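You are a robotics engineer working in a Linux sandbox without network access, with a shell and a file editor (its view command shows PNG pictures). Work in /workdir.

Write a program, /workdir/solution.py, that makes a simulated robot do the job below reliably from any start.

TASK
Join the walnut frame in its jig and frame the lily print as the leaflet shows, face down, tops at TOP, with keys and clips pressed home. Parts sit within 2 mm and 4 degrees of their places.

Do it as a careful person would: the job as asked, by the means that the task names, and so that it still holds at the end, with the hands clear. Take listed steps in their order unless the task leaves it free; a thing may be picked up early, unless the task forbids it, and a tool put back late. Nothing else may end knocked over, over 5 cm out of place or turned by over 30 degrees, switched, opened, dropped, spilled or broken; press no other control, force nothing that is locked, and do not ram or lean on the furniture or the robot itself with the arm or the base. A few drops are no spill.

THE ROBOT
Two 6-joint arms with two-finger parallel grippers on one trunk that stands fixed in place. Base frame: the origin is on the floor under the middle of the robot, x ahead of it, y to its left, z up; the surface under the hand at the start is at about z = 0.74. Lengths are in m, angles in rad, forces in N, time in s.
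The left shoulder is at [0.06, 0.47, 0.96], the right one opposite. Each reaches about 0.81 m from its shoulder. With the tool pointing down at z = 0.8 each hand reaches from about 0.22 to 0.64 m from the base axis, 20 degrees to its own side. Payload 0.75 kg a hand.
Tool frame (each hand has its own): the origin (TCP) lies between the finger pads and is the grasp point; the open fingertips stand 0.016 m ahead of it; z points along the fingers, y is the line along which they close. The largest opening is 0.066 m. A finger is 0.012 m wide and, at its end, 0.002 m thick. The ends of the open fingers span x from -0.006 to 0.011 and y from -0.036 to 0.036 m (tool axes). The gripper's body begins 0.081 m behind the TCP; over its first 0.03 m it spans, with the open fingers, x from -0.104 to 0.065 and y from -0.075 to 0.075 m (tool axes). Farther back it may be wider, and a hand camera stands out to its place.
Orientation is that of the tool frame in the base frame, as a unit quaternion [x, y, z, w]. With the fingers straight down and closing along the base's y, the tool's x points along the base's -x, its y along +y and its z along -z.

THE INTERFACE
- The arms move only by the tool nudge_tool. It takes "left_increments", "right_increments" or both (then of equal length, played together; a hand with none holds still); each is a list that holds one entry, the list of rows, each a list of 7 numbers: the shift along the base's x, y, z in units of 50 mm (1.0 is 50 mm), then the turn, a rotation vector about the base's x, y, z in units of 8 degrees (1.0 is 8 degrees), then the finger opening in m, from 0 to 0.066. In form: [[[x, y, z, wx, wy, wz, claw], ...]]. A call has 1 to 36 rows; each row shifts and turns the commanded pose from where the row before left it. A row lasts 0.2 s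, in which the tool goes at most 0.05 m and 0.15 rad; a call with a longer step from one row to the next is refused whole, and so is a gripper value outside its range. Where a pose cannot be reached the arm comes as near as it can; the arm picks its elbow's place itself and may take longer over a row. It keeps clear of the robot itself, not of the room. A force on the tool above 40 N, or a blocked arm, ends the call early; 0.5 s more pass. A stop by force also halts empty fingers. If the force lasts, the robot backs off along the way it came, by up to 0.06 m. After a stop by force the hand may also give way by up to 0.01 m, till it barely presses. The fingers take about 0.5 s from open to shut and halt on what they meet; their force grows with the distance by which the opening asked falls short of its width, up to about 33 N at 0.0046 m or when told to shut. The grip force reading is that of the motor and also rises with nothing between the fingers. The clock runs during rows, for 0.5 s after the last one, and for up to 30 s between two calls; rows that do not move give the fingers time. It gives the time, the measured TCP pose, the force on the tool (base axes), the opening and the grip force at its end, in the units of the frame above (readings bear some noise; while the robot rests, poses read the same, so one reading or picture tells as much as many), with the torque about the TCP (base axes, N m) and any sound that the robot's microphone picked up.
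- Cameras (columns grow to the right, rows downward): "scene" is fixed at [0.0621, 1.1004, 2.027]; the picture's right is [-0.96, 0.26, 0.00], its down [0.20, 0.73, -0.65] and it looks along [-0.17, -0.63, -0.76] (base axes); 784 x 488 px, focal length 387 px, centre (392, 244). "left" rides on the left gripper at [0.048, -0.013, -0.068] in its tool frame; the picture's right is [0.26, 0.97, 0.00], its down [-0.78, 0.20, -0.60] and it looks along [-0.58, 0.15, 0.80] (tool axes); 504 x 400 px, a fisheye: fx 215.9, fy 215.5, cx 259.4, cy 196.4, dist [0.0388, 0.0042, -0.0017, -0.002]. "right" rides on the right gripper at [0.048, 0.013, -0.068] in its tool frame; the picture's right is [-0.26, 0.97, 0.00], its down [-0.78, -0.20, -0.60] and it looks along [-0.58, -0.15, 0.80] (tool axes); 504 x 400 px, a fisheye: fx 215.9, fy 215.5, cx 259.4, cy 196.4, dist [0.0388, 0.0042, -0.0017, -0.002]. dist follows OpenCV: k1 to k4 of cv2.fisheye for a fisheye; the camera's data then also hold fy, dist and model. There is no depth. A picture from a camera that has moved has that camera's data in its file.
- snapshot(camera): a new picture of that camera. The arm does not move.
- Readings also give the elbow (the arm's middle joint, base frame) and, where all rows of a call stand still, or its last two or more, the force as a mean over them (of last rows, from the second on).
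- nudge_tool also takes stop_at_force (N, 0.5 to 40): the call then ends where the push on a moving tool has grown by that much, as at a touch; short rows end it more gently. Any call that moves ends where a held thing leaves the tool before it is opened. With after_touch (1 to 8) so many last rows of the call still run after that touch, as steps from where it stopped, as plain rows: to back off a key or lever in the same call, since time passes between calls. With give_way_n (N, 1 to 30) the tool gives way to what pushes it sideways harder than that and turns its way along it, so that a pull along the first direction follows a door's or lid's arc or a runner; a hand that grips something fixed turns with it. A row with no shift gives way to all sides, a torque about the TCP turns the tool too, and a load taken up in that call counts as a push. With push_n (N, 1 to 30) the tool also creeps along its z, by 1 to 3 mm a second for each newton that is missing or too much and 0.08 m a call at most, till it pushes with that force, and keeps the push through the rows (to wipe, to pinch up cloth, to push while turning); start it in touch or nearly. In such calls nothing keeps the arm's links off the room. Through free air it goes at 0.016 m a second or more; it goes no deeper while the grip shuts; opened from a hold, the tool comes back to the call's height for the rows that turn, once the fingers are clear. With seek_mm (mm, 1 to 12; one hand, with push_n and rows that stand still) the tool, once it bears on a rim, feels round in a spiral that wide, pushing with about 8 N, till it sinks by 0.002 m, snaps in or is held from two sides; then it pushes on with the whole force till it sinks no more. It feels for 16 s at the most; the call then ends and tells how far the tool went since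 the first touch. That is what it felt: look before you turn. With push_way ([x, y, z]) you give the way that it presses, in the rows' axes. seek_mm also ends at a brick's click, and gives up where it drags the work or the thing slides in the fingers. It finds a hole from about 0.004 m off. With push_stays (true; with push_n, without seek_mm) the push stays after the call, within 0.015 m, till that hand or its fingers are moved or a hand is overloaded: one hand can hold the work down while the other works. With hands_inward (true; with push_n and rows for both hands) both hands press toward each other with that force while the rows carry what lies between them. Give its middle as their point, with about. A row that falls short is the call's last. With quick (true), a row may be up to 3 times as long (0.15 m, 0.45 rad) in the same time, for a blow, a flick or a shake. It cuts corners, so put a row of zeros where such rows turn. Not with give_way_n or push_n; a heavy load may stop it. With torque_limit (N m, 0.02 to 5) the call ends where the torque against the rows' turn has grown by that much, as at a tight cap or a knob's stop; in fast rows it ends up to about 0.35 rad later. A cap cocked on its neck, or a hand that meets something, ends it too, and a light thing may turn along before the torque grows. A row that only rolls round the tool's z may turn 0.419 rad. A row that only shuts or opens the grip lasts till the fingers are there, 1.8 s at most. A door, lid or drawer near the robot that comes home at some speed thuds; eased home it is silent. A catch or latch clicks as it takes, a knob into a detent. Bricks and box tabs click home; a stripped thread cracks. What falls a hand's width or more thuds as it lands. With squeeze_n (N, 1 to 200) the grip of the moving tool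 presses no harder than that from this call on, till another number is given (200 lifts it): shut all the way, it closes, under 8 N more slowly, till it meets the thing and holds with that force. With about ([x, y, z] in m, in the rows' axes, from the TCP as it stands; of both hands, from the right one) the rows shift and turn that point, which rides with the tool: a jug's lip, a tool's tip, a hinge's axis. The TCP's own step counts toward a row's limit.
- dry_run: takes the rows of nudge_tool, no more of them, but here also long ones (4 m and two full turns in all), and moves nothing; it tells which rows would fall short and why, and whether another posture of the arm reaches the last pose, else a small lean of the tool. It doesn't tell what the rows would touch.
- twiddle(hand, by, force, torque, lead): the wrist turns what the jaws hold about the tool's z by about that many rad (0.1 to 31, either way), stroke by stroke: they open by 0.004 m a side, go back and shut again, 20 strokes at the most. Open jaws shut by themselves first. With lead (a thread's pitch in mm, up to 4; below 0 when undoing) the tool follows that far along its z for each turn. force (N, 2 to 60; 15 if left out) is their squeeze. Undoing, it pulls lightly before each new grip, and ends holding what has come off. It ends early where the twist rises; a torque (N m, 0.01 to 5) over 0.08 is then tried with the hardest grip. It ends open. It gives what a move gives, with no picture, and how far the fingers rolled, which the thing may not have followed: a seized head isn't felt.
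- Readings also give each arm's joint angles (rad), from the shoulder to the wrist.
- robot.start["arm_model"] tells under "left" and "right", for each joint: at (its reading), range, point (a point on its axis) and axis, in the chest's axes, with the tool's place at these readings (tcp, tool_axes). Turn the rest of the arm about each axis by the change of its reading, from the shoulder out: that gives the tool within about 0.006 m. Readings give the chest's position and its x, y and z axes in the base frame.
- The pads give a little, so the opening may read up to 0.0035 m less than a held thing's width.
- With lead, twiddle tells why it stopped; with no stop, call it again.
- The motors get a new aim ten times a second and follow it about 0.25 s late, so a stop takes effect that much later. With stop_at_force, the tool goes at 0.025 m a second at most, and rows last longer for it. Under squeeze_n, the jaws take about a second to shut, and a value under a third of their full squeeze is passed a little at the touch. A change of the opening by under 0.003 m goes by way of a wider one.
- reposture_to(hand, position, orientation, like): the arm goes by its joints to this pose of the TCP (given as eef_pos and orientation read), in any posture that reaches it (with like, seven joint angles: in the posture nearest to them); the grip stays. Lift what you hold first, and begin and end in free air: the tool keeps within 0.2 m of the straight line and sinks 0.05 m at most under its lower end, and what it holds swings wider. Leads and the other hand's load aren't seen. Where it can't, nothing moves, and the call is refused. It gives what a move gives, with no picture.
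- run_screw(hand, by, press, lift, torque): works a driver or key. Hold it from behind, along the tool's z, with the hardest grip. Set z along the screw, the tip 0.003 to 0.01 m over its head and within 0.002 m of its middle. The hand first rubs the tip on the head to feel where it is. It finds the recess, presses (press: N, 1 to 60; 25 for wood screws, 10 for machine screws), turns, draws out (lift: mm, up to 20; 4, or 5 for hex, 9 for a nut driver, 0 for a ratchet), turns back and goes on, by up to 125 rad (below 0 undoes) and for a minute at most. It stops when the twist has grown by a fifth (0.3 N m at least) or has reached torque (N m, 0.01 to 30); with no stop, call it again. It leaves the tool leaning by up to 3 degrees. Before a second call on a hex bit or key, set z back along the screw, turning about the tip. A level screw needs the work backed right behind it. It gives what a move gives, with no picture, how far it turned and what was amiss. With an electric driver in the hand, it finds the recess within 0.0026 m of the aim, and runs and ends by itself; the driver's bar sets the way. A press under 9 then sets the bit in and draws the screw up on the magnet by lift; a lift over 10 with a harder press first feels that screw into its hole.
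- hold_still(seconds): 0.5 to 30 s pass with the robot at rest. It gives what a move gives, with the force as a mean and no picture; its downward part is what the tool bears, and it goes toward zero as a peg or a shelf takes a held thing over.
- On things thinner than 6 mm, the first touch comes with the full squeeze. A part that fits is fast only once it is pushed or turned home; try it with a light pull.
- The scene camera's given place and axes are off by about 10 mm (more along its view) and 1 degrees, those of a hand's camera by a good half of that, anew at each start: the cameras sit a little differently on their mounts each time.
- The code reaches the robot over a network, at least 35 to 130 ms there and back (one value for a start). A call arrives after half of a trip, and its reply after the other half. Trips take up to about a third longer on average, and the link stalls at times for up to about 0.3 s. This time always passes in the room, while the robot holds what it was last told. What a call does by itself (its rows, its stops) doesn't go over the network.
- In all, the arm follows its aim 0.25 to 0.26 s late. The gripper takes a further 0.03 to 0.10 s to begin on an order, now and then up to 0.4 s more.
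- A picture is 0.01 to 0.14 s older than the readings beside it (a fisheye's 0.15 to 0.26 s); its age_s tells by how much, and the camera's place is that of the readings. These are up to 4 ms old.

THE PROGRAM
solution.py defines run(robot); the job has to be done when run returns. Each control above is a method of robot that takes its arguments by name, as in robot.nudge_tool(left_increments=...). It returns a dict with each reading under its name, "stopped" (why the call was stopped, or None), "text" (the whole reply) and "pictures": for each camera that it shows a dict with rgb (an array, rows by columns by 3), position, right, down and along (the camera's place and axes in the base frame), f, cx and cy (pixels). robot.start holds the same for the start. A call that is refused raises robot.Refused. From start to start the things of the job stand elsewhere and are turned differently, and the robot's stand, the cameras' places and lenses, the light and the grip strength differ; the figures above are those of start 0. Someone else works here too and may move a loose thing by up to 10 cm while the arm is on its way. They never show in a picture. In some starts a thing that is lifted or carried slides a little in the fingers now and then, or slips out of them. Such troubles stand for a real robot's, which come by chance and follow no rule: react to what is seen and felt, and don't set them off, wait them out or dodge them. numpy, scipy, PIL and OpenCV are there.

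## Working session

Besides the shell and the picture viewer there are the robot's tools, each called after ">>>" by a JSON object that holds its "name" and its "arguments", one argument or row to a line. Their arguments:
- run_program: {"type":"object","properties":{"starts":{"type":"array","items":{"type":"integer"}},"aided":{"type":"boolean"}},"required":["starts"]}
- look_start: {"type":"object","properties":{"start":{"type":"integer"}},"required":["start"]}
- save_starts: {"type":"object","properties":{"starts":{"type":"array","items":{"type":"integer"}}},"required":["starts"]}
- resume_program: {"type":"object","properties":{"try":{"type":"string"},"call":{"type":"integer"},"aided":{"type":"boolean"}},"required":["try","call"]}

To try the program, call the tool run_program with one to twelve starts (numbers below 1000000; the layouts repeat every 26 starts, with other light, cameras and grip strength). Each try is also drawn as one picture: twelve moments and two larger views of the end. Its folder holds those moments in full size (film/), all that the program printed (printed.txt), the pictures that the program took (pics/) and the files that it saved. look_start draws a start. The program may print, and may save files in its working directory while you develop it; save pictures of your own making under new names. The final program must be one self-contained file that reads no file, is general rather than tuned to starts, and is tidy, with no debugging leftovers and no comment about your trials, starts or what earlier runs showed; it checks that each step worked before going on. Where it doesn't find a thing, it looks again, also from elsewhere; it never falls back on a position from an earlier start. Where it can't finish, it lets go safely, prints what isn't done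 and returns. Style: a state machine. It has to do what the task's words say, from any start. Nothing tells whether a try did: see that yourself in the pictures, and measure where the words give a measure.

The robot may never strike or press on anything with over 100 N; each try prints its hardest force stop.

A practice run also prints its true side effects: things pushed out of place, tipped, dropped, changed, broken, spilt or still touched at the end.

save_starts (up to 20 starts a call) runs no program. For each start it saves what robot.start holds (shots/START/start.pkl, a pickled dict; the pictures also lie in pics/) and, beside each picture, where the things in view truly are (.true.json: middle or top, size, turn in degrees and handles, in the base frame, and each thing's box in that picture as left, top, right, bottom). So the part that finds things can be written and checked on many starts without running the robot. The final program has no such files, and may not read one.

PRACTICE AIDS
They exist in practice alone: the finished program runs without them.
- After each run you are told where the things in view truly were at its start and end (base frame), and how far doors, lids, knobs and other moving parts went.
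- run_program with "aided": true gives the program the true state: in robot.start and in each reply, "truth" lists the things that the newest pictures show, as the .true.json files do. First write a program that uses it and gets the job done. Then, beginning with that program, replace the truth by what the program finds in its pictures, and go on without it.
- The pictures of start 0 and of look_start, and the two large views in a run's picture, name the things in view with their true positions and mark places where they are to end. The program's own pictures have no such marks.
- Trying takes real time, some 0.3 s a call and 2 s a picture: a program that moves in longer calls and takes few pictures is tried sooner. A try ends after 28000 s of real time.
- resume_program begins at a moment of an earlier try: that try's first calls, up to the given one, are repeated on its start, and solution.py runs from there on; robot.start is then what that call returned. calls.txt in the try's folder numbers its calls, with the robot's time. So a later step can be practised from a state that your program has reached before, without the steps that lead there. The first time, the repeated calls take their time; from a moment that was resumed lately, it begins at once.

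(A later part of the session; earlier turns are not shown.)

```bash
cd /workdir; ls; wc -l src/*.py; cat mk.sh; cat exp/todo.py; cat exp/e12.py; cat exp/devlog.py
```

```text
__pycache__
cal.pkl
cal2.pkl
cal3.pkl
clipposes.pkl
ed.py
exp
fitfing.py
keyposes.pkl
lay.py
lay2.py
lay3.py
mk.sh
mock.py
mounts.pkl
off.py
pics
runs
sf.py
shapefit.py
sheet.py
shots
solution.py
src
start0
t1.py
t10.py
t11.py
t12.py
t13.py
t14.py
t15.py
t16.py
t17.py
t18.py
t19.py
t2.py
t20.py
t21.py
t22.py
t23.py
t24.py
t25.py
t26.py
t27.py
t28.py
t29.py
t3.py
t30.py
t31.py
t32.py
t33.py
t34.py
t35.py
t36.py
t37.py
t38.py
t39.py
t4.py
t40.py
t41.py
t42.py
t43.py
t44.py
t45.py
t46.py
t47.py
t5.py
t6.py
t7.py
t8.py
t9.py
tools.py
tr.py
v
   164 src/a_kin.py
   217 src/b_shape.py
   342 src/c_vision.py
   280 src/d_arm.py
   172 src/e_plan.py
   186 src/f_find.py
   322 src/g_bench.py
   347 src/h_job.py
   159 src/i_run.py
  2189 total
#!/bin/bash
cd /workdir; cat src/*.py exp/devlog.py "$@" > solution.py; python3 -m py_compile solution.py
TODO=(RAIL,KEY,PANE,PRINT,BACK,CLIP)

def wrap(cls,name,f):
    o=getattr(cls,name)
    def w(s,*a,**k):
        r=o(s,*a,**k);f(s,r,*a);return r
    setattr(cls,name,w)
wrap(Job,'misfit',lambda s,r,*a:note('  misfit',D(r,pose())))
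wrap(Job,'touch',lambda s,r,*a:note('  touch',r*1e3))
wrap(Job,'note_parts',lambda s,r,S,v:note('FOUND',NAMES[S],[np.round(b.middle*1e3).astype(int).tolist() for b in s.loose if b.shape is S]))
_tl=Job.track_load
def _tl2(s,arm,view):
    ld=s.loads[arm];g=view.tool@ld.pose
    try: _tl(s,arm,view)
    finally:
        if ld.shape is not RAIL:
            class f: pose=view.tool@ld.pose;score=view.overlap(ld.shape,pose);count=0
            logfit('track_load',ld.shape,g,[view],f)
Job.track_load=_tl2
_fe=Arm.feel_in
def _fe2(s,T,*a):
    c=STATE['calls'];r=_fe(s,T,*a);note('  feel',r,STATE['calls']-c,D(s.tool,T));return r
Arm.feel_in=_fe2
def _sb(s,m): Exception.__init__(s,m);note('SETBACK',m,[sys._getframe(i).f_code.co_name for i in(1,2,3)])
Setback.__init__=_sb
def _ck(s,n): a=s.job.left;a.play([a.aim]);save(s.job,n)
wrap(Framer,'secure',lambda s,r:_ck(s,str(len(s.secured))))
wrap(Framer,'survey',lambda s,r:_ck(s,'0'))
def run(robot):
    job,res=make(robot,Job);f=Framer(robot,job)
    if res: f.calibrated=list(job.arms);f.secured=list(job.fitted)
    SEATS[:]=[s for S in TODO for s in ALLSEATS if s.shape is S]
    try: f.run(State.CHOOSE if res else State.CALIBRATE)
    except Exception as e: note('CRASH',traceback.format_exc()[-700:]);print(repr(e))
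    note('END',len(f.secured))


import pickle, time, traceback, sys, os, glob
np.set_printoptions(precision=2,suppress=True,linewidth=200)
LOG=open('log.txt','w');VIEWS=open('views.pkl','wb');FITS=open('fits.pkl','wb');STATE=dict(n=0,t=0,truth={},calls=0,f=0)
NAMES={globals()[n]:n for n in 'FRAME JIG RAIL KEY CLIP BOARD TRAY PANE PRINT BACK TRUNK LEAFLET_ZONE WALL UNEXPLORED'.split()}
ALLSEATS=RAIL_SEATS+KEY_SEATS+SHEET_SEATS+CLIP_SEATS
def note(*a):
    print('%4.0f c%d v%d'%(STATE['t'],STATE['calls'],STATE['n']-1),*[round(float(x),2) if isinstance(x,(float,np.floating)) else x for x in a],file=LOG,flush=True)
def _look(s):
    r=s.robot.snapshot(camera=s.hand);s.listen(r);rgb=r['pictures'][s.hand]['rgb'];STATE['truth']=r.get('truth');STATE['n']+=1;STATE['calls']+=1
    pickle.dump(dict(hand=s.hand,png=cv2.imencode('.png',rgb)[1],joints=s.joints,width=s.width,offsets=s.offsets,flex=s.flex,base=s.base,mount=s.mount,cast=s.cast,truth=r.get('truth'),t=STATE['t'],tag=sys._getframe(1).f_code.co_name,lens=(s.lens.focal,s.lens.centre,s.lens.terms)),VIEWS);VIEWS.flush()
    v=View(rgb,s);v.n=STATE['n']-1;return v
Arm.look=_look
_take=Arm.take
def _t(s,r):
    new=hasattr(s,'reply');_take(s,r);STATE['t']=r['time'];STATE['calls']+=new;x='; '.join(l for l in r['text'].split('\n') if l and not l.startswith(('left_','right_','chest','time:')) and 'joints allow a turn' not in l)
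    if (x or r['stopped']) and new: note('TEXT',r['stopped'],x[:400])
Arm.take=_t
def P(T): return '(%.1f %.1f %.1f y%.1f t%.1f)'%(*(T[:3,3]*1e3),heading(T),angle(T[:3,2],Z))
def D(A,B):
    d=difference(A,B);return '[%.1f %.1f %.1f|%.1f %.1f %.1f]'%(*d[:3]*1e3,*np.degrees(d[3:]))
def logfit(who,shape,guess,views,f,hiders=()):
    pickle.dump(dict(who=who,shape=NAMES.get(shape),guess=guess,views=[getattr(v,'n',-1) for v in views],pose=f.pose,score=f.score,hiders=[(NAMES.get(s),T) for s,T in hiders]),FITS);FITS.flush()
    if who not in('calibrate','find_jig','<genexpr>','find_rails'): note('  f%d'%STATE['f'],who,NAMES.get(shape),f.score,f.count,D(f.pose,guess))
    STATE['f']+=1
_refit=refit
def refit(shape,guess,views,fr,hiders=(),**k):
    f=_refit(shape,guess,views,fr,hiders,**k);logfit(sys._getframe(1).f_code.co_name,shape,guess,views,f,hiders);return f
_fsp=find_small_part
def find_small_part(shape,views,near,*a,**k):
    F=_fsp(shape,views,near,*a,**k)
    if F: logfit('small',shape,pose(near),views,F[0]);note('   ',P(F[0].pose),[(round(f.score,2),round(float(f.likeness),2),round(angle(f.pose[:3,2],F[0].pose[:3,2]))) for f in F[:4]])
    return F
_fr=fit_rail
def fit_rail(guess,views,*a,**k):
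    f=_fr(guess,views,*a,**k);logfit(sys._getframe(1).f_code.co_name,RAIL,guess,views,f);return f
_fi=Fit.__init__
def _fit(s,shape,guess,views,sp,re,hiders=(),*a,**k):
    _fi(s,shape,guess,views,sp,re,hiders,*a,**k);w=sys._getframe(1).f_code.co_name
    if w.startswith(('check',)): logfit(w,shape,guess,views,s,hiders)
Fit.__init__=_fit
_settle=Arm.settle
def _s(s,T,across=.7*MM,up=1.5*MM,point=TIP):
    c=STATE['calls'];_settle(s,T,across,up,point);e=(apply(s.tool,point)-apply(T,point))*1e3
    print('settle',STATE['calls']-c,e.round(1),file=RES,flush=True)
    if STATE['calls']-c>5: note('  settle',STATE['calls']-c,e.round(1))
Arm.settle=_s
_follow=Arm.follow
RES=open('res.txt','w')
def _f(s,path,speed):
    _follow(s,path,speed);print(STATE['calls'],s.hand[0],sys._getframe(1).f_code.co_name,sys._getframe(2).f_code.co_name,((s.joints-path[-1])*1e3).round(),((s.model.forward(s.joints)-s.model.forward(path[-1]))[:3,3]*1e3).round(1),file=RES,flush=True)
Arm.follow=_f
_play=Arm.play
PL=open('plays.pkl','wb')
def _pl(s,aims,**k):
    q=s.joints;a0=s.aim
    try: _play(s,aims,**k)
    finally:
        if sys._getframe(1).f_code.co_name=='push': l=sys._getframe(1).f_locals;print('push',STATE['calls'],D(s.tool,l['T']),'%.1f'%l['strain'],s.force,file=RES,flush=True)
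        if sys._getframe(1).f_code.co_name=='feel_in': l=sys._getframe(1).f_locals;print('feel',STATE['calls'],D(s.tool,l['T']),np.round(np.array(l['offset'])*1e3,1),s.force,file=RES,flush=True)
        r=s.reply;pickle.dump(dict(hand=s.hand,q0=q,q=s.joints,aims=[s.model.inverse(T) for T in [a0]+aims],F=r[s.hand+'_contact_force'],M=r[s.hand+'_ft_torque'],who=[sys._getframe(i).f_code.co_name for i in(1,2)],k=k,c=STATE['calls'],tag=STATE.get('tag')),PL);PL.flush()
Arm.play=_pl
_plan=Job.plan
def _p(s,part,*a):
    t=time.process_time();m=_plan(s,part,*a)
    note('PLAN',NAMES[part.shape],P(part.pose),m.arm.hand,'cost',m.cost,'w %.0f/%.0f'%(m.grasp.width*1e3,m.opening*1e3),'lean %.0f>%.0f'%tuple(angle((T@m.grasp.tool)[:3,2],-Z) for T in(part.pose,m.target.pose)),'seat',ALLSEATS.index(m.target.seat) if m.target.seat else P(m.target.pose),'%.1fs'%(time.process_time()-t));return m
Job.plan=_p
_so=Arm.set_opening
def _o(s,o,**k):
    _so(s,o,**k)
    if o==0: note('  grip',s.width*1e3)
Arm.set_opening=_o
def truth(*words):
    t=STATE['truth'] or []
    t=t.get('things',t) if isinstance(t,dict) else t
    return [x for x in t if any(w in str(x) for w in words)]
def save(job,name):
    B=lambda b:b and (NAMES[b.shape],b.pose)
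    pickle.dump(dict(arms=[{k:getattr(a,k) for k in('offsets','flex','base','mount','cast','opening','aim','joints')} for a in job.arms],jig=job.jig.pose,home=job.home,edge=job.edge,fix=[B(b) for b in job.fixtures],boards=[B(b) for b in job.boards.values()],loose=[B(b) for b in job.loose],fitted={ALLSEATS.index(s):T for s,T in job.fitted.items()},loads=[B(job.loads[a]) for a in job.arms],t=STATE['t'],calls=STATE['calls'],start=STATE['start']),open('ck_%s.pkl'%name,'wb'));note('CHECKPOINT',name,STATE['calls'])
def make(robot,cls):
    if robot.start['time']==0:
        STATE['start']=os.path.abspath('start.pkl');pickle.dump(robot.start,open('start.pkl','wb'));return cls(robot),False
    now=robot.start;C=[pickle.load(open(f,'rb')) for f in glob.glob('/workdir/runs/*_%s/ck_*.pkl'%os.getcwd().split('_')[-1])]
    c=min(C,key=lambda c:abs(c['t']-now['time'])*.01+sum(norm(a['joints']-np.delete(now[h+'_joint angles'],2)) for a,h in zip(c['arms'],HANDS)))
    class R:
        start=pickle.load(open(c['start'],'rb'))
        def __getattr__(s,k): return getattr(robot,k)
    job=cls(R());B=lambda b:b and Body(globals()[b[0]],b[1])
    for a,d,l in zip(job.arms,c['arms'],c['loads']): a.__dict__.update(d);a.take(now);job.loads[a]=B(l)
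    job.jig=Body(JIG,c['jig']);job.home=c['home'];job.edge=c['edge'];job.fixtures=[B(b) for b in c['fix']];job.boards={B(b).shape:B(b) for b in c['boards']};job.loose=[B(b) for b in c['loose']];job.fitted={ALLSEATS[i]:T for i,T in c['fitted'].items()};job.unexplored=[]
    STATE.update(calls=c['calls'],start=c['start']);note('RESUMED',c['t'],now['time']);return job,True
```

```bash
cd /workdir; cat src/h_job.py src/i_run.py
```

```text
# ----------------------------------------------------------------- the job

SEATS = RAIL_SEATS + KEY_SEATS + SHEET_SEATS + CLIP_SEATS
PLUG_DEPTH = 7 * MM    # to which the fingers put a key or clip into its hole
STAND_ANGLE = 55       # at which they stand a sheet in the frame


def far_edge(shape):
    return np.array([shape.high[0], 0, shape.low[2]])


# The poses, in the frame of its seat, in which the fingers let go of a part.
RELEASES = {
    RAIL: [pose(0.7 * MM * Z)],
    KEY: [flat(0, 0, 16 * MM - PLUG_DEPTH, spin) for spin in (0, 180)],
    CLIP: [pose()],
    **{shape: [shifted(turned_about(pose(), far_edge(shape), turn(Y, STAND_ANGLE)), -5.5 * MM * X)] for shape in SHEETS},
}

# The ways in which a part can rest on a level surface, each with the number of turns that set it upright.
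RESTS = {
    RAIL: [(turn(X, 0), 0)],
    KEY: [(turn(X, 0), 0), (turn(X, 90), 1), (turn(X, -90), 1), (turn(X, 180), 2), (turn(Y, 90), 2), (turn(Y, -90), 2)],
    CLIP: [(turn(Y, 17), 0), (turn(X, 100), 1), (turn(X, -100), 1), (turn(X, 180), 2)],
}


class Job(Bench):
    """The handling of the parts."""

    def seat_targets(self, shape):
        seats = [seat for seat in SEATS if seat.shape is shape and seat not in self.fitted]
        return [Target(self.place_of(seat) @ release, seat, release, 0)
                for seat in (seats[:1] if shape is RAIL else seats) for release in RELEASES[shape]]

    def rest_targets(self, part, turns_left):
        """Poses on the jig, and for a rail also on its board, in which a part can be set down for a new hold."""
        floor = self.jig.pose @ pose(Z * (40 if SHEET_SEATS[-1] in self.fitted else 23.3) * MM)
        others = [body for body in self.frame(SHEET_SEATS) + self.loose if body is not part]
        spots = [(floor, 0, 0)]
        if part.shape is not RAIL:
            spots += [(floor, x, y) for x, y in arc(0, 0, 0.035, (90, 180, 270))]
        elif TRAY in self.boards:
            spots += product([self.boards[TRAY].pose @ pose(Z * TRAY.high[2])], (0, -0.05), (0.08, 0.04, 0, -0.04, -0.08))
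        for (R, turns), (floor, x, y), degrees in product(RESTS[part.shape], spots, range(0, 360, 15)):
            if turns == turns_left:
                T = pose(rotation=turn(Z, degrees) @ R) @ pose(-part.shape.middle)
                T = floor @ shifted(T, (x, y, -apply(T, part.shape.vertices)[:, 2].min()))
                if all(separation(part.shape, T, *body, 0.015) >= 0.015 for body in others):
                    yield Target(T, None, None, 5 * np.hypot(x, y))

    def aim_of(self, target):
        """Where a target is by the latest look."""
        return self.place_of(target.seat) @ target.local if target.seat else target.pose

    def plan(self, part):
        """The next move for a part: to its seat, or else to a rest from which it is nearer to that."""
        shape, obstacles, seats = part.shape, self.things(part), self.seat_targets(part.shape)

        def holds(body, turns_left):
            grasps = [grasp for grasp in FITTING_GRASPS[shape] + TURNING_GRASPS[shape]
                      if any(R[2] @ grasp.tool[:3, 2] < -0.5 for R, count in RESTS[shape] if count == turns_left)]
            return list(pickups(self.arms, body, grasps, obstacles))

        def to_seat(body):
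            return next(moves(list(pickups(self.arms, body, FITTING_GRASPS[shape], obstacles)), seats, obstacles), None)

        lying = part if shape in SHEETS else self.grounded(part)
        direct = to_seat(lying)
        if direct and (direct.cost < 5.5 or shape is RAIL or shape in SHEETS):
            return direct
        if shape in SHEETS:
            raise Setback("there is no way to take hold of a sheet")
        turns = max(RESTS[shape], key=lambda rest: rest[0][2] @ part.pose[2, :3])[1]
        for turns_left in sorted({0, max(turns - 1, 0), turns}):
            options, tried = [direct] if direct else [], []
            for move in islice(moves(holds(lying, turns_left), list(self.rest_targets(part, turns_left)), obstacles), 400):
                if len(tried) < 12 and not any(gap(move.target.pose, T)[1] < 20 for T in tried):
                    tried.append(move.target.pose)
                    rested = Body(shape, move.target.pose)
                    onward = holds(rested, turns_left - 1) if turns_left else [to_seat(rested)]
                    options += [move._replace(cost=0.5 * move.cost + step.cost + 2) for step in onward if step]
            if options:
                return min(options, key=lambda move: move.cost)
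        raise Setback("there is no way to take hold of a part")

    def pick(self, part, move):
        arm, grasp = move.arm, move.grasp
        arm.opening = move.opening
        self.go(arm, backed(part.pose @ move.approach, 0.03))
        if part.shape in SHEETS:
            self.track_board([arm.look()])
        else:
            fit = refit(part.shape, part.pose, [arm.look()], spread(1, 0.6, 0.5, 1.5), good=0.4)
            if fit.score < 0.3 or gap(fit.pose, part.pose)[0] > 6 * MM:
                raise Setback("a part has been moved")
            part.pose = fit.pose
        T = part.pose @ move.approach
        near = backed(T, 0.02 if grasp.width < 4 * MM or part.shape is RAIL else 0.014)
        arm.line(near)
        arm.settle(near, (move.opening - grasp.width) / 5, 4 * MM)
        arm.line(T, speed=0.03)
        arm.settle(T, 0.7 * MM + grasp.width / 30, 1.2 * MM)
        arm.set_opening(0)
        if not max(grasp.width - 4 * MM, 0.3 * MM) < arm.width < grasp.width + 2 * MM:
            arm.set_opening(move.opening)
            arm.line(backed(T, 0.03))
            raise Setback("the fingers did not close on a part as expected")
        self.loose.remove(part)
        # The pads centre the part between them and turn its faces flat against theirs.
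        held = inv(arm.tool) @ part.pose
        point = apply(held, apply(grasp.tool, TIP))
        held = turned_about(held, point, rot(np.cross(held[:3, :3] @ grasp.tool[:3, 1], Y)))
        self.loads[arm] = Body(part.shape, shifted(held, -point[1] * Y))
        arm.rise(0.04)

    def let_go(self, arm, play=4 * MM):
        """Opens the fingers and draws them back; gives the part as it was left."""
        part = Body(self.loads[arm].shape, arm.tool @ self.loads[arm].pose)
        arm.set_opening(min(arm.width + 2 * play + 2 * MM, WIDE_OPEN))
        self.loads[arm] = None
        arm.line(shifted(backed(arm.tool, 0.015), 0.015 * Z))
        return part

    def lookout(self, arm, target, height):
        """A tool pose with the load over its target, drawn aside so far that it hides no hole from the camera."""
        load = self.loads[arm]
        T = shifted(self.aim_of(target) @ inv(load.pose), height * Z)
        if target.seat and load.shape in SOCKETS:
            hole = apply(self.place_of(target.seat), SOCKETS[load.shape].vertices)
            for _ in range(8):
                eye = apply(T, arm.mount[:3, 3])
                if any(shape.hides(apply(inv(at), eye), apply(inv(at), hole), 2 * MM).any()
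                       for shape, at in hand_at(T, arm.width, load) if shape is not PALM):
                    T = shifted(T, -6 * MM * unit(T[:3, 0] * (1, 1, 0)))
        return T

    def hover(self, arm, target, *heights):
        """Brings the load over a target and measures both; gives the tool pose that puts it there."""
        views = []
        for height in heights:
            T = self.lookout(arm, target, height)
            if gap(arm.tool, T)[0] < 0.06 and gap(arm.tool, T)[1] < 25 and arm.straight([arm.tool, T]):
                arm.line(T)
            else:
                self.go(arm, T)
            views.append(arm.look())
            self.track_load(arm, views[-1])
            if target.seat:
                self.track_jig(views)
        if target.seat in KEY_SEATS + CLIP_SEATS:
            self.track_socket(views[-1], target.seat)
        T = self.aim_of(target) @ inv(self.loads[arm].pose)
        if clearance(shifted(T, 2.5 * MM * Z), arm.width, self.things(), limit=MM) < 0 or not arm.straight([arm.tool, T]):
            raise Setback("a part has slid too far in the fingers")
        return T

    def misfit(self, arm, target):
        """The held part's pose in the frame of its target, by a new look."""
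        self.track_load(arm, arm.look())
        return inv(self.aim_of(target)) @ arm.tool @ self.loads[arm].pose

    def set_down(self, arm, target):
        T = self.hover(arm, target, 0.04)
        arm.line(T, speed=0.03)
        arm.settle(T, 3 * MM, MM)
        self.loose.insert(0, self.let_go(arm))

    def lower_rail(self, arm, target):
        """Comes down outside the neighbours' mitres, closes up to them over the fences and sinks between these."""
        along = 0
        for _ in range(4):
            T = self.hover(arm, target, 0.08, 0.035)
            for out, up in ((5, 19), (0.5, 18), (0.3, 0)):
                stop = shifted(T, self.place_of(target.seat)[:3, :3] @ (along, -out, up) * MM)
                arm.line(stop, speed=0.03)
                if arm.tool[2, 3] < stop[2, 3] + 5 * MM:
                    arm.settle(stop, (0.7 + 0.3 * out) * MM)
            ends = apply(self.misfit(arm, target), [(-0.1, 0, 0), (0.1, 0, 0)])[:, 2]
            if ends.max() < 6 * MM:
                return
            along += np.clip((ends[0] - ends[1]) / (3 * MM), -1.7, 1.7)
            arm.rise(0.04)
        raise Setback("a rail does not sink into the jig")

    def seat_rail(self, arm, target):
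        """Lays a rail into the jig; the first one also serves to draw the jig within good reach."""
        self.lower_rail(arm, target)
        pull = self.jig.pose[0, 3] - max(0.42, self.edge + 0.112)
        if not self.fitted and pull > 0.015:
            arm.drag(MM * Z - pull * X)
            self.jig.pose = shifted(self.jig.pose, -pull * X)
            arm.line(shifted(arm.tool, 2 * MM * X), shifted(arm.tool, 2 * MM * X + 0.04 * Z))
            self.lower_rail(arm, target)
        self.let_go(arm)

    def plug(self, arm, target):
        """Sets a key or clip into its hole, feeling round for it if need be."""
        load = self.loads[arm]
        for radius, first in ((1.1 * MM, 0), (1.3 * MM, 60), (2.2 * MM, 30)):
            T = self.hover(arm, target, 0.027)
            above = shifted(T, (PLUG_DEPTH + 2 * MM) * Z)
            arm.line(shifted(above, 5 * MM * Z), above, speed=0.03)
            arm.settle(above, 0.7 * MM, point=apply(load.pose, Z * load.shape.low[2]))
            if arm.feel_in(T, [(0, 0)] + arc(0, 0, radius, range(first, 360, 120 if radius < 2 * MM else 60)), 3 * MM):
                arm.push(*((shifted(arm.tool, -0.01 * Z), 12) if load.shape is CLIP else (shifted(arm.tool, -2 * MM * Z), 4)))
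                return self.let_go(arm)
            arm.rise(0.01)
        raise Setback("a part does not find its hole")

    def stand_sheet(self, arm, target):
        """Stands a sheet on its far edge in the frame: one corner first, which then slides up to its rail."""
        load, watcher = self.loads[arm], self.other(arm)
        watcher.opening = WIDE_OPEN
        self.views(watcher, apply(self.jig.pose, (0.04, -0.02, 0.04)), [(0.27, 35, 55, -20)])
        watcher.play([watcher.aim])
        empty = watcher.look()
        self.track_jig([empty])
        seat = self.place_of(target.seat)
        ahead, aside = seat[:3, 0], seat[:3, 1] * arm.side
        corner = apply(seat, far_edge(load.shape)) + load.shape.high[1] * aside
        standing = shifted(self.aim_of(target), -MM * Z)
        canted = shifted(turned_about(standing, corner, turn(np.cross(Z, aside), 4)), Z * (TABLE + 0.036 - corner[2]))

        def holding(T, by):
            return shifted(T, by * MM) @ inv(load.pose)

        arm.reset_aim()
        if not self.travel(arm, holding(canted, 35 * Z)):
            raise Setback("the %s arm finds no way" % arm.hand)
        self.watch_sheet(arm, empty)
        arm.line(holding(canted, 13 * Z - 4 * aside), speed=0.03)
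        self.watch_sheet(arm, empty)
        arm.line(holding(canted, -4 * aside), speed=0.03)
        arm.line(holding(canted, 4 * aside), holding(standing, 4 * aside), speed=0.02)
        arm.line(holding(standing, 5 * ahead), speed=0.02)

    def lay_sheet(self, arm, target):
        """Lets a standing sheet down on the lower finger, and slips that out from under it."""
        self.stand_sheet(arm, target)
        shape, seat, T = self.loads[arm].shape, self.place_of(target.seat), arm.tool
        arm.set_opening(0.05)
        self.loads[arm] = None
        fingertip = TIP - np.sign(T[2, 1]) * 0.025 * Y
        steep = pose(rotation=tool_axes(seat[:3, :3] @ (0.28, -0.36 * arm.side, -0.9), T[:3, 1]))
        stops = []
        for share in np.linspace(0, 1, 7):
            R = between(T, steep, share)[:3, :3]
            leaning = turned_about(pose(), far_edge(shape), turn(Y, 10 + (STAND_ANGLE - 22) * (1 - share)))
            stops.append(pose(apply(seat @ leaning, far_edge(shape) * (-1, 1, 1)) - R @ (fingertip - 0.015 * Z), R))
        low = shifted(stops[-1], Z * (TABLE + 0.046 - apply(stops[-1], fingertip)[2]))
        arm.line(*stops[:-1], low, speed=0.05)
        arm.line(shifted(low, -0.018 * seat[:3, 0]), speed=0.008)
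        arm.rise(0.04)

    def touch(self, arm, point, force):
        """Presses the shut fingertips on what lies at about a point; gives the height at which they meet it."""
        def stance(lean):
            R = viewpoint(arm, point, 0, lean, 0, 90)[:3, :3]
            return pose(point - R @ TIP + Z * 1.8 * MM * np.sin(np.radians(lean)), R)

        T = min(map(stance, range(0, 50, 5)), key=lambda T: effort(arm, shifted(T, 0.02 * Z)))
        above = shifted(T, 0.016 * Z)
        if arm.opening or gap(arm.tool, above)[0] > 0.2:
            arm.opening = 0
            self.go(arm, shifted(above, 0.015 * Z))
        arm.line(shifted(arm.tool, Z * max(above[2, 3] - arm.tool[2, 3], 0)), above, speed=0.1)
        arm.push(shifted(T, -0.012 * Z), force, stride=5 * MM)
        return arm.tool[2, 3] - T[2, 3]

    def bed_sheet(self, seat):
        """Feels whether a sheet lies flat in the frame, and slides it toward its low side till it does."""
        arm, corners = self.right, np.array([(-1, 1, 0), (1, -1, 0), (1, 1, 0), (-1, -1, 0)])
        for attempt in range(8):
            T = self.place_of(seat)
            heights = []
            for corner in corners:
                heights.append(self.touch(arm, apply(T, 0.055 * corner + Z * seat.shape.high[2]), 3))
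                if len(heights) == 2 and max(heights) < 2 * MM:
                    return arm.rise(0.03)
            slope = np.array(heights) @ corners
            downhill = unit(-slope if norm(slope) > 2.5 * MM else corners[(attempt + 1) % 4])
            self.touch(arm, apply(T, 0.035 * downhill + Z * seat.shape.high[2]), 2.5)
            arm.drag(T[:3, :3] @ downhill * 0.008)
            arm.rise(0.03)
        raise Setback("a sheet does not sink into the frame")

    def press_home(self, arm, seat):
        """Presses on a key or clip in its hole; tells whether it has snapped in or lies as low as it should."""
        snaps = arm.snaps
        proud = self.touch(arm, apply(self.place_of(seat), Z * seat.shape.high[2]), 16)
        arm.rise(0.03)
        return -4 * MM < proud < (3 if arm.snaps > snaps else 1) * MM

    def secure(self, arm, seat, snapped):
        """Makes sure of a part that has just been put in; one that is not right counts as loose again."""
        if seat.shape in SHEETS:
            return self.bed_sheet(seat)
        arm.opening = WIDE_OPEN
        check = {RAIL: self.check_rail, KEY: self.check_key, CLIP: self.check_clip}[seat.shape]
        if not (check(arm, seat) and (seat.shape is RAIL or snapped or self.press_home(arm, seat))):
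            self.loose.insert(0, Body(seat.shape, self.jig.pose @ self.fitted.pop(seat)))
            raise Setback("a part is not home")

    def push_jig_back(self):
        """Pushes the jig toward where it stood, with the open fingers on its near edge."""
        arm, jig = self.right, self.jig.pose
        arm.opening = WIDE_OPEN
        R = jig[:3, :3] @ DOWN
        T = pose(apply(jig, (JIG.low[0] - 0.016, 0, 6 * MM)) - R @ TIP, R)
        self.go(arm, shifted(T, 0.06 * Z))
        arm.line(T)
        arm.drag((self.home - jig)[:3, 3] * (1, 1, 0) + 0.008 * X)
        arm.line(shifted(arm.tool, -0.008 * X), shifted(arm.tool, 0.07 * Z - 0.008 * X))
        self.jig.pose = pose(self.home[:3, 3], jig[:3, :3])

    def fetch(self, part):
        """Measures a loose part and picks it up; gives the move that it is picked up for."""
        arm = self.nearer_arm(part.middle)
        for _ in range(2):
            arm.opening = WIDE_OPEN
            self.study(arm, part)
            move = self.plan(part)
            if move.arm is arm:
                break
            arm = move.arm
        self.pick(part, move)
        return move

    def new_target(self, arm, seats):
        """Where the part can go as it sits in the fingers now: to one of the seats, or else to a rest on the jig."""
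        load = self.loads[arm]
        hold = Move(0, arm, Grasp(inv(load.pose), arm.width, 0), None, None, None)
        choices = [seats] + [list(self.rest_targets(load, turns)) for turns in range(3)]
        return next((move.target for targets in choices for move in moves([hold], targets, self.things())), None)

    def put_down(self, arm):
        """Lowers the load onto whatever is under it, and lets go."""
        T = arm.tool
        while (clearance(shifted(T, -0.01 * Z), arm.width, self.things(), self.loads[arm]) > 0
               and arm.straight([T, shifted(T, -0.01 * Z)])):
            T = shifted(T, -0.004 * Z)
        arm.line(T)
        arm.push(shifted(T, -0.02 * Z), 2)
        self.loose.append(self.let_go(arm))


# ------------------------------------------------------- the state machine

State = Enum("State", "CALIBRATE SURVEY CHOOSE SEARCH PICK PLACE SECURE RETURN_JIG RECOVER GIVE_UP DONE")
PART_NAMES = {RAIL: "rail", KEY: "key", PANE: "pane", PRINT: "print", BACK: "back", CLIP: "clip"}
PATIENCE = 16    # setbacks and new holds that one part may cost


class Framer:
    """Works through the leaflet's steps. Each state is a method that returns the next state."""

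    def __init__(self, robot, job):
        self.troubles, self.job = (Setback, robot.Refused), job
        self.calibrated, self.secured = [], []
        self.part = self.target = self.reason = None
        self.placer = job.right
        self.attempts = self.searches = self.placings = 0
        self.snapped = False

    def run(self, state=State.CALIBRATE):
        while state is not State.DONE:
            try:
                state = getattr(self, state.name.lower())()
            except self.troubles as trouble:
                self.reason, self.attempts = trouble, self.attempts + 1
                state = State.RECOVER if self.attempts < PATIENCE else State.GIVE_UP

    def wanted(self):
        return next((seat.shape for seat in SEATS if seat not in self.job.fitted), None)

    def carrier(self):
        return next((arm for arm, load in self.job.loads.items() if load), None)

    def calibrate(self):
        for arm in self.job.arms:
            arm.reset_aim()
        for arm in self.job.arms:
            if arm not in self.calibrated:
                self.job.calibrate(arm)
                self.calibrated.append(arm)
        return State.SURVEY

    def survey(self):
        job = self.job
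        job.loose = []
        job.note_parts(RAIL, job.survey_right())
        views = job.survey_left()
        for shape in (KEY, CLIP):
            job.note_parts(shape, views)
        job.unexplored = []
        return State.CHOOSE

    def choose(self):
        if self.job.unexplored:
            return State.CALIBRATE
        if any(seat not in self.secured for seat in self.job.fitted):
            return State.SECURE
        if not self.wanted():
            return State.RETURN_JIG
        self.part = next((body for body in self.job.loose if body.shape is self.wanted()), None)
        return State.PICK if self.part and not self.job.lost else State.SEARCH

    def search(self):
        """Looks for a missing part: where it was lost, then all over the bench."""
        job, shape = self.job, self.wanted()
        surveys = [job.survey_left, lambda: job.survey_spot(job.jig.middle), job.survey_right]
        spot = job.lost.pop() if job.lost else None
        if shape in SHEETS:
            job.survey_left()
        elif spot is not None:
            job.note_parts(shape, job.survey_spot(spot))
        else:
            self.searches += 1
            job.note_parts(shape, surveys[(-self.searches if shape is RAIL else self.searches - 1) % 3]())
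        if not any(body.shape is shape for body in job.loose):
            raise Setback("a %s is not to be found" % PART_NAMES[shape])
        return State.CHOOSE

    def pick(self):
        job = self.job
        # Should this part make trouble, the others get their turn first.
        job.loose.sort(key=lambda body: body is self.part)
        self.target, self.placings = None, 0
        self.target = job.fetch(self.part).target
        return State.PLACE

    def place(self):
        job, arm, shape = self.job, self.carrier(), self.part.shape
        self.placings += 1
        if shape in SHEETS:
            self.target = job.seat_targets(shape)[0]
        elif self.placings > 4:
            self.target = None
        elif self.placings > 1 or not self.target:
            self.target = job.new_target(arm, job.seat_targets(shape) if self.placings < 3 else [])
        if not self.target:
            job.put_down(arm)
        elif not self.target.seat:
            job.set_down(arm, self.target)
            self.attempts += 1
        else:
            snaps = arm.snaps
            (job.seat_rail if shape is RAIL else job.lay_sheet if shape in SHEETS else job.plug)(arm, self.target)
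            job.fitted[self.target.seat] = inv(job.jig.pose) @ job.place_of(self.target.seat)
            self.placer, self.snapped = arm, arm.snaps > snaps
        return State.CHOOSE if self.attempts < PATIENCE else State.GIVE_UP

    def secure(self):
        seat = next(seat for seat in self.job.fitted if seat not in self.secured)
        self.job.secure(self.placer, seat, self.snapped)
        self.secured.append(seat)
        self.attempts = self.searches = 0
        return State.CHOOSE

    def return_jig(self):
        job = self.job
        for _ in range(3):
            job.right.opening = WIDE_OPEN
            job.find_jig_again()
            if job.home[0, 3] - job.jig.pose[0, 3] < 0.012:
                break
            job.push_jig_back()
        for arm in job.arms:
            job.park(arm)
        return State.DONE

    def recover(self):
        """Gets the hands into free air, and notes what they have lost."""
        job = self.job
        for arm in job.arms:
            arm.reset_aim()
            if job.loads[arm] and arm.width < 0.3 * MM:
                job.loads[arm] = None
                job.lost.append(arm.tool[:3, 3])
            if clearance(arm.tool, arm.width, job.things(), job.loads[arm]) < 0.012:
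                arm.rise(0.03)
        if self.carrier():
            return State.PLACE
        if "jig" in str(self.reason) and not job.unexplored:
            job.find_jig_again()
        return State.CHOOSE

    def give_up(self):
        for arm in self.job.arms:
            try:
                if self.job.loads[arm]:
                    self.job.put_down(arm)
                self.job.park(arm)
            except self.troubles as trouble:
                print("The %s hand is not clear: %s." % (arm.hand, trouble))
        missing = Counter(PART_NAMES[seat.shape] for seat in SEATS if seat not in self.secured)
        print("Gave up: %s. Not done: %s." % (self.reason, ", ".join("%s x %d" % item for item in missing.items())
                                              or "putting the jig back"))
        return State.DONE


def run(robot):
    Framer(robot, Job(robot)).run()
```

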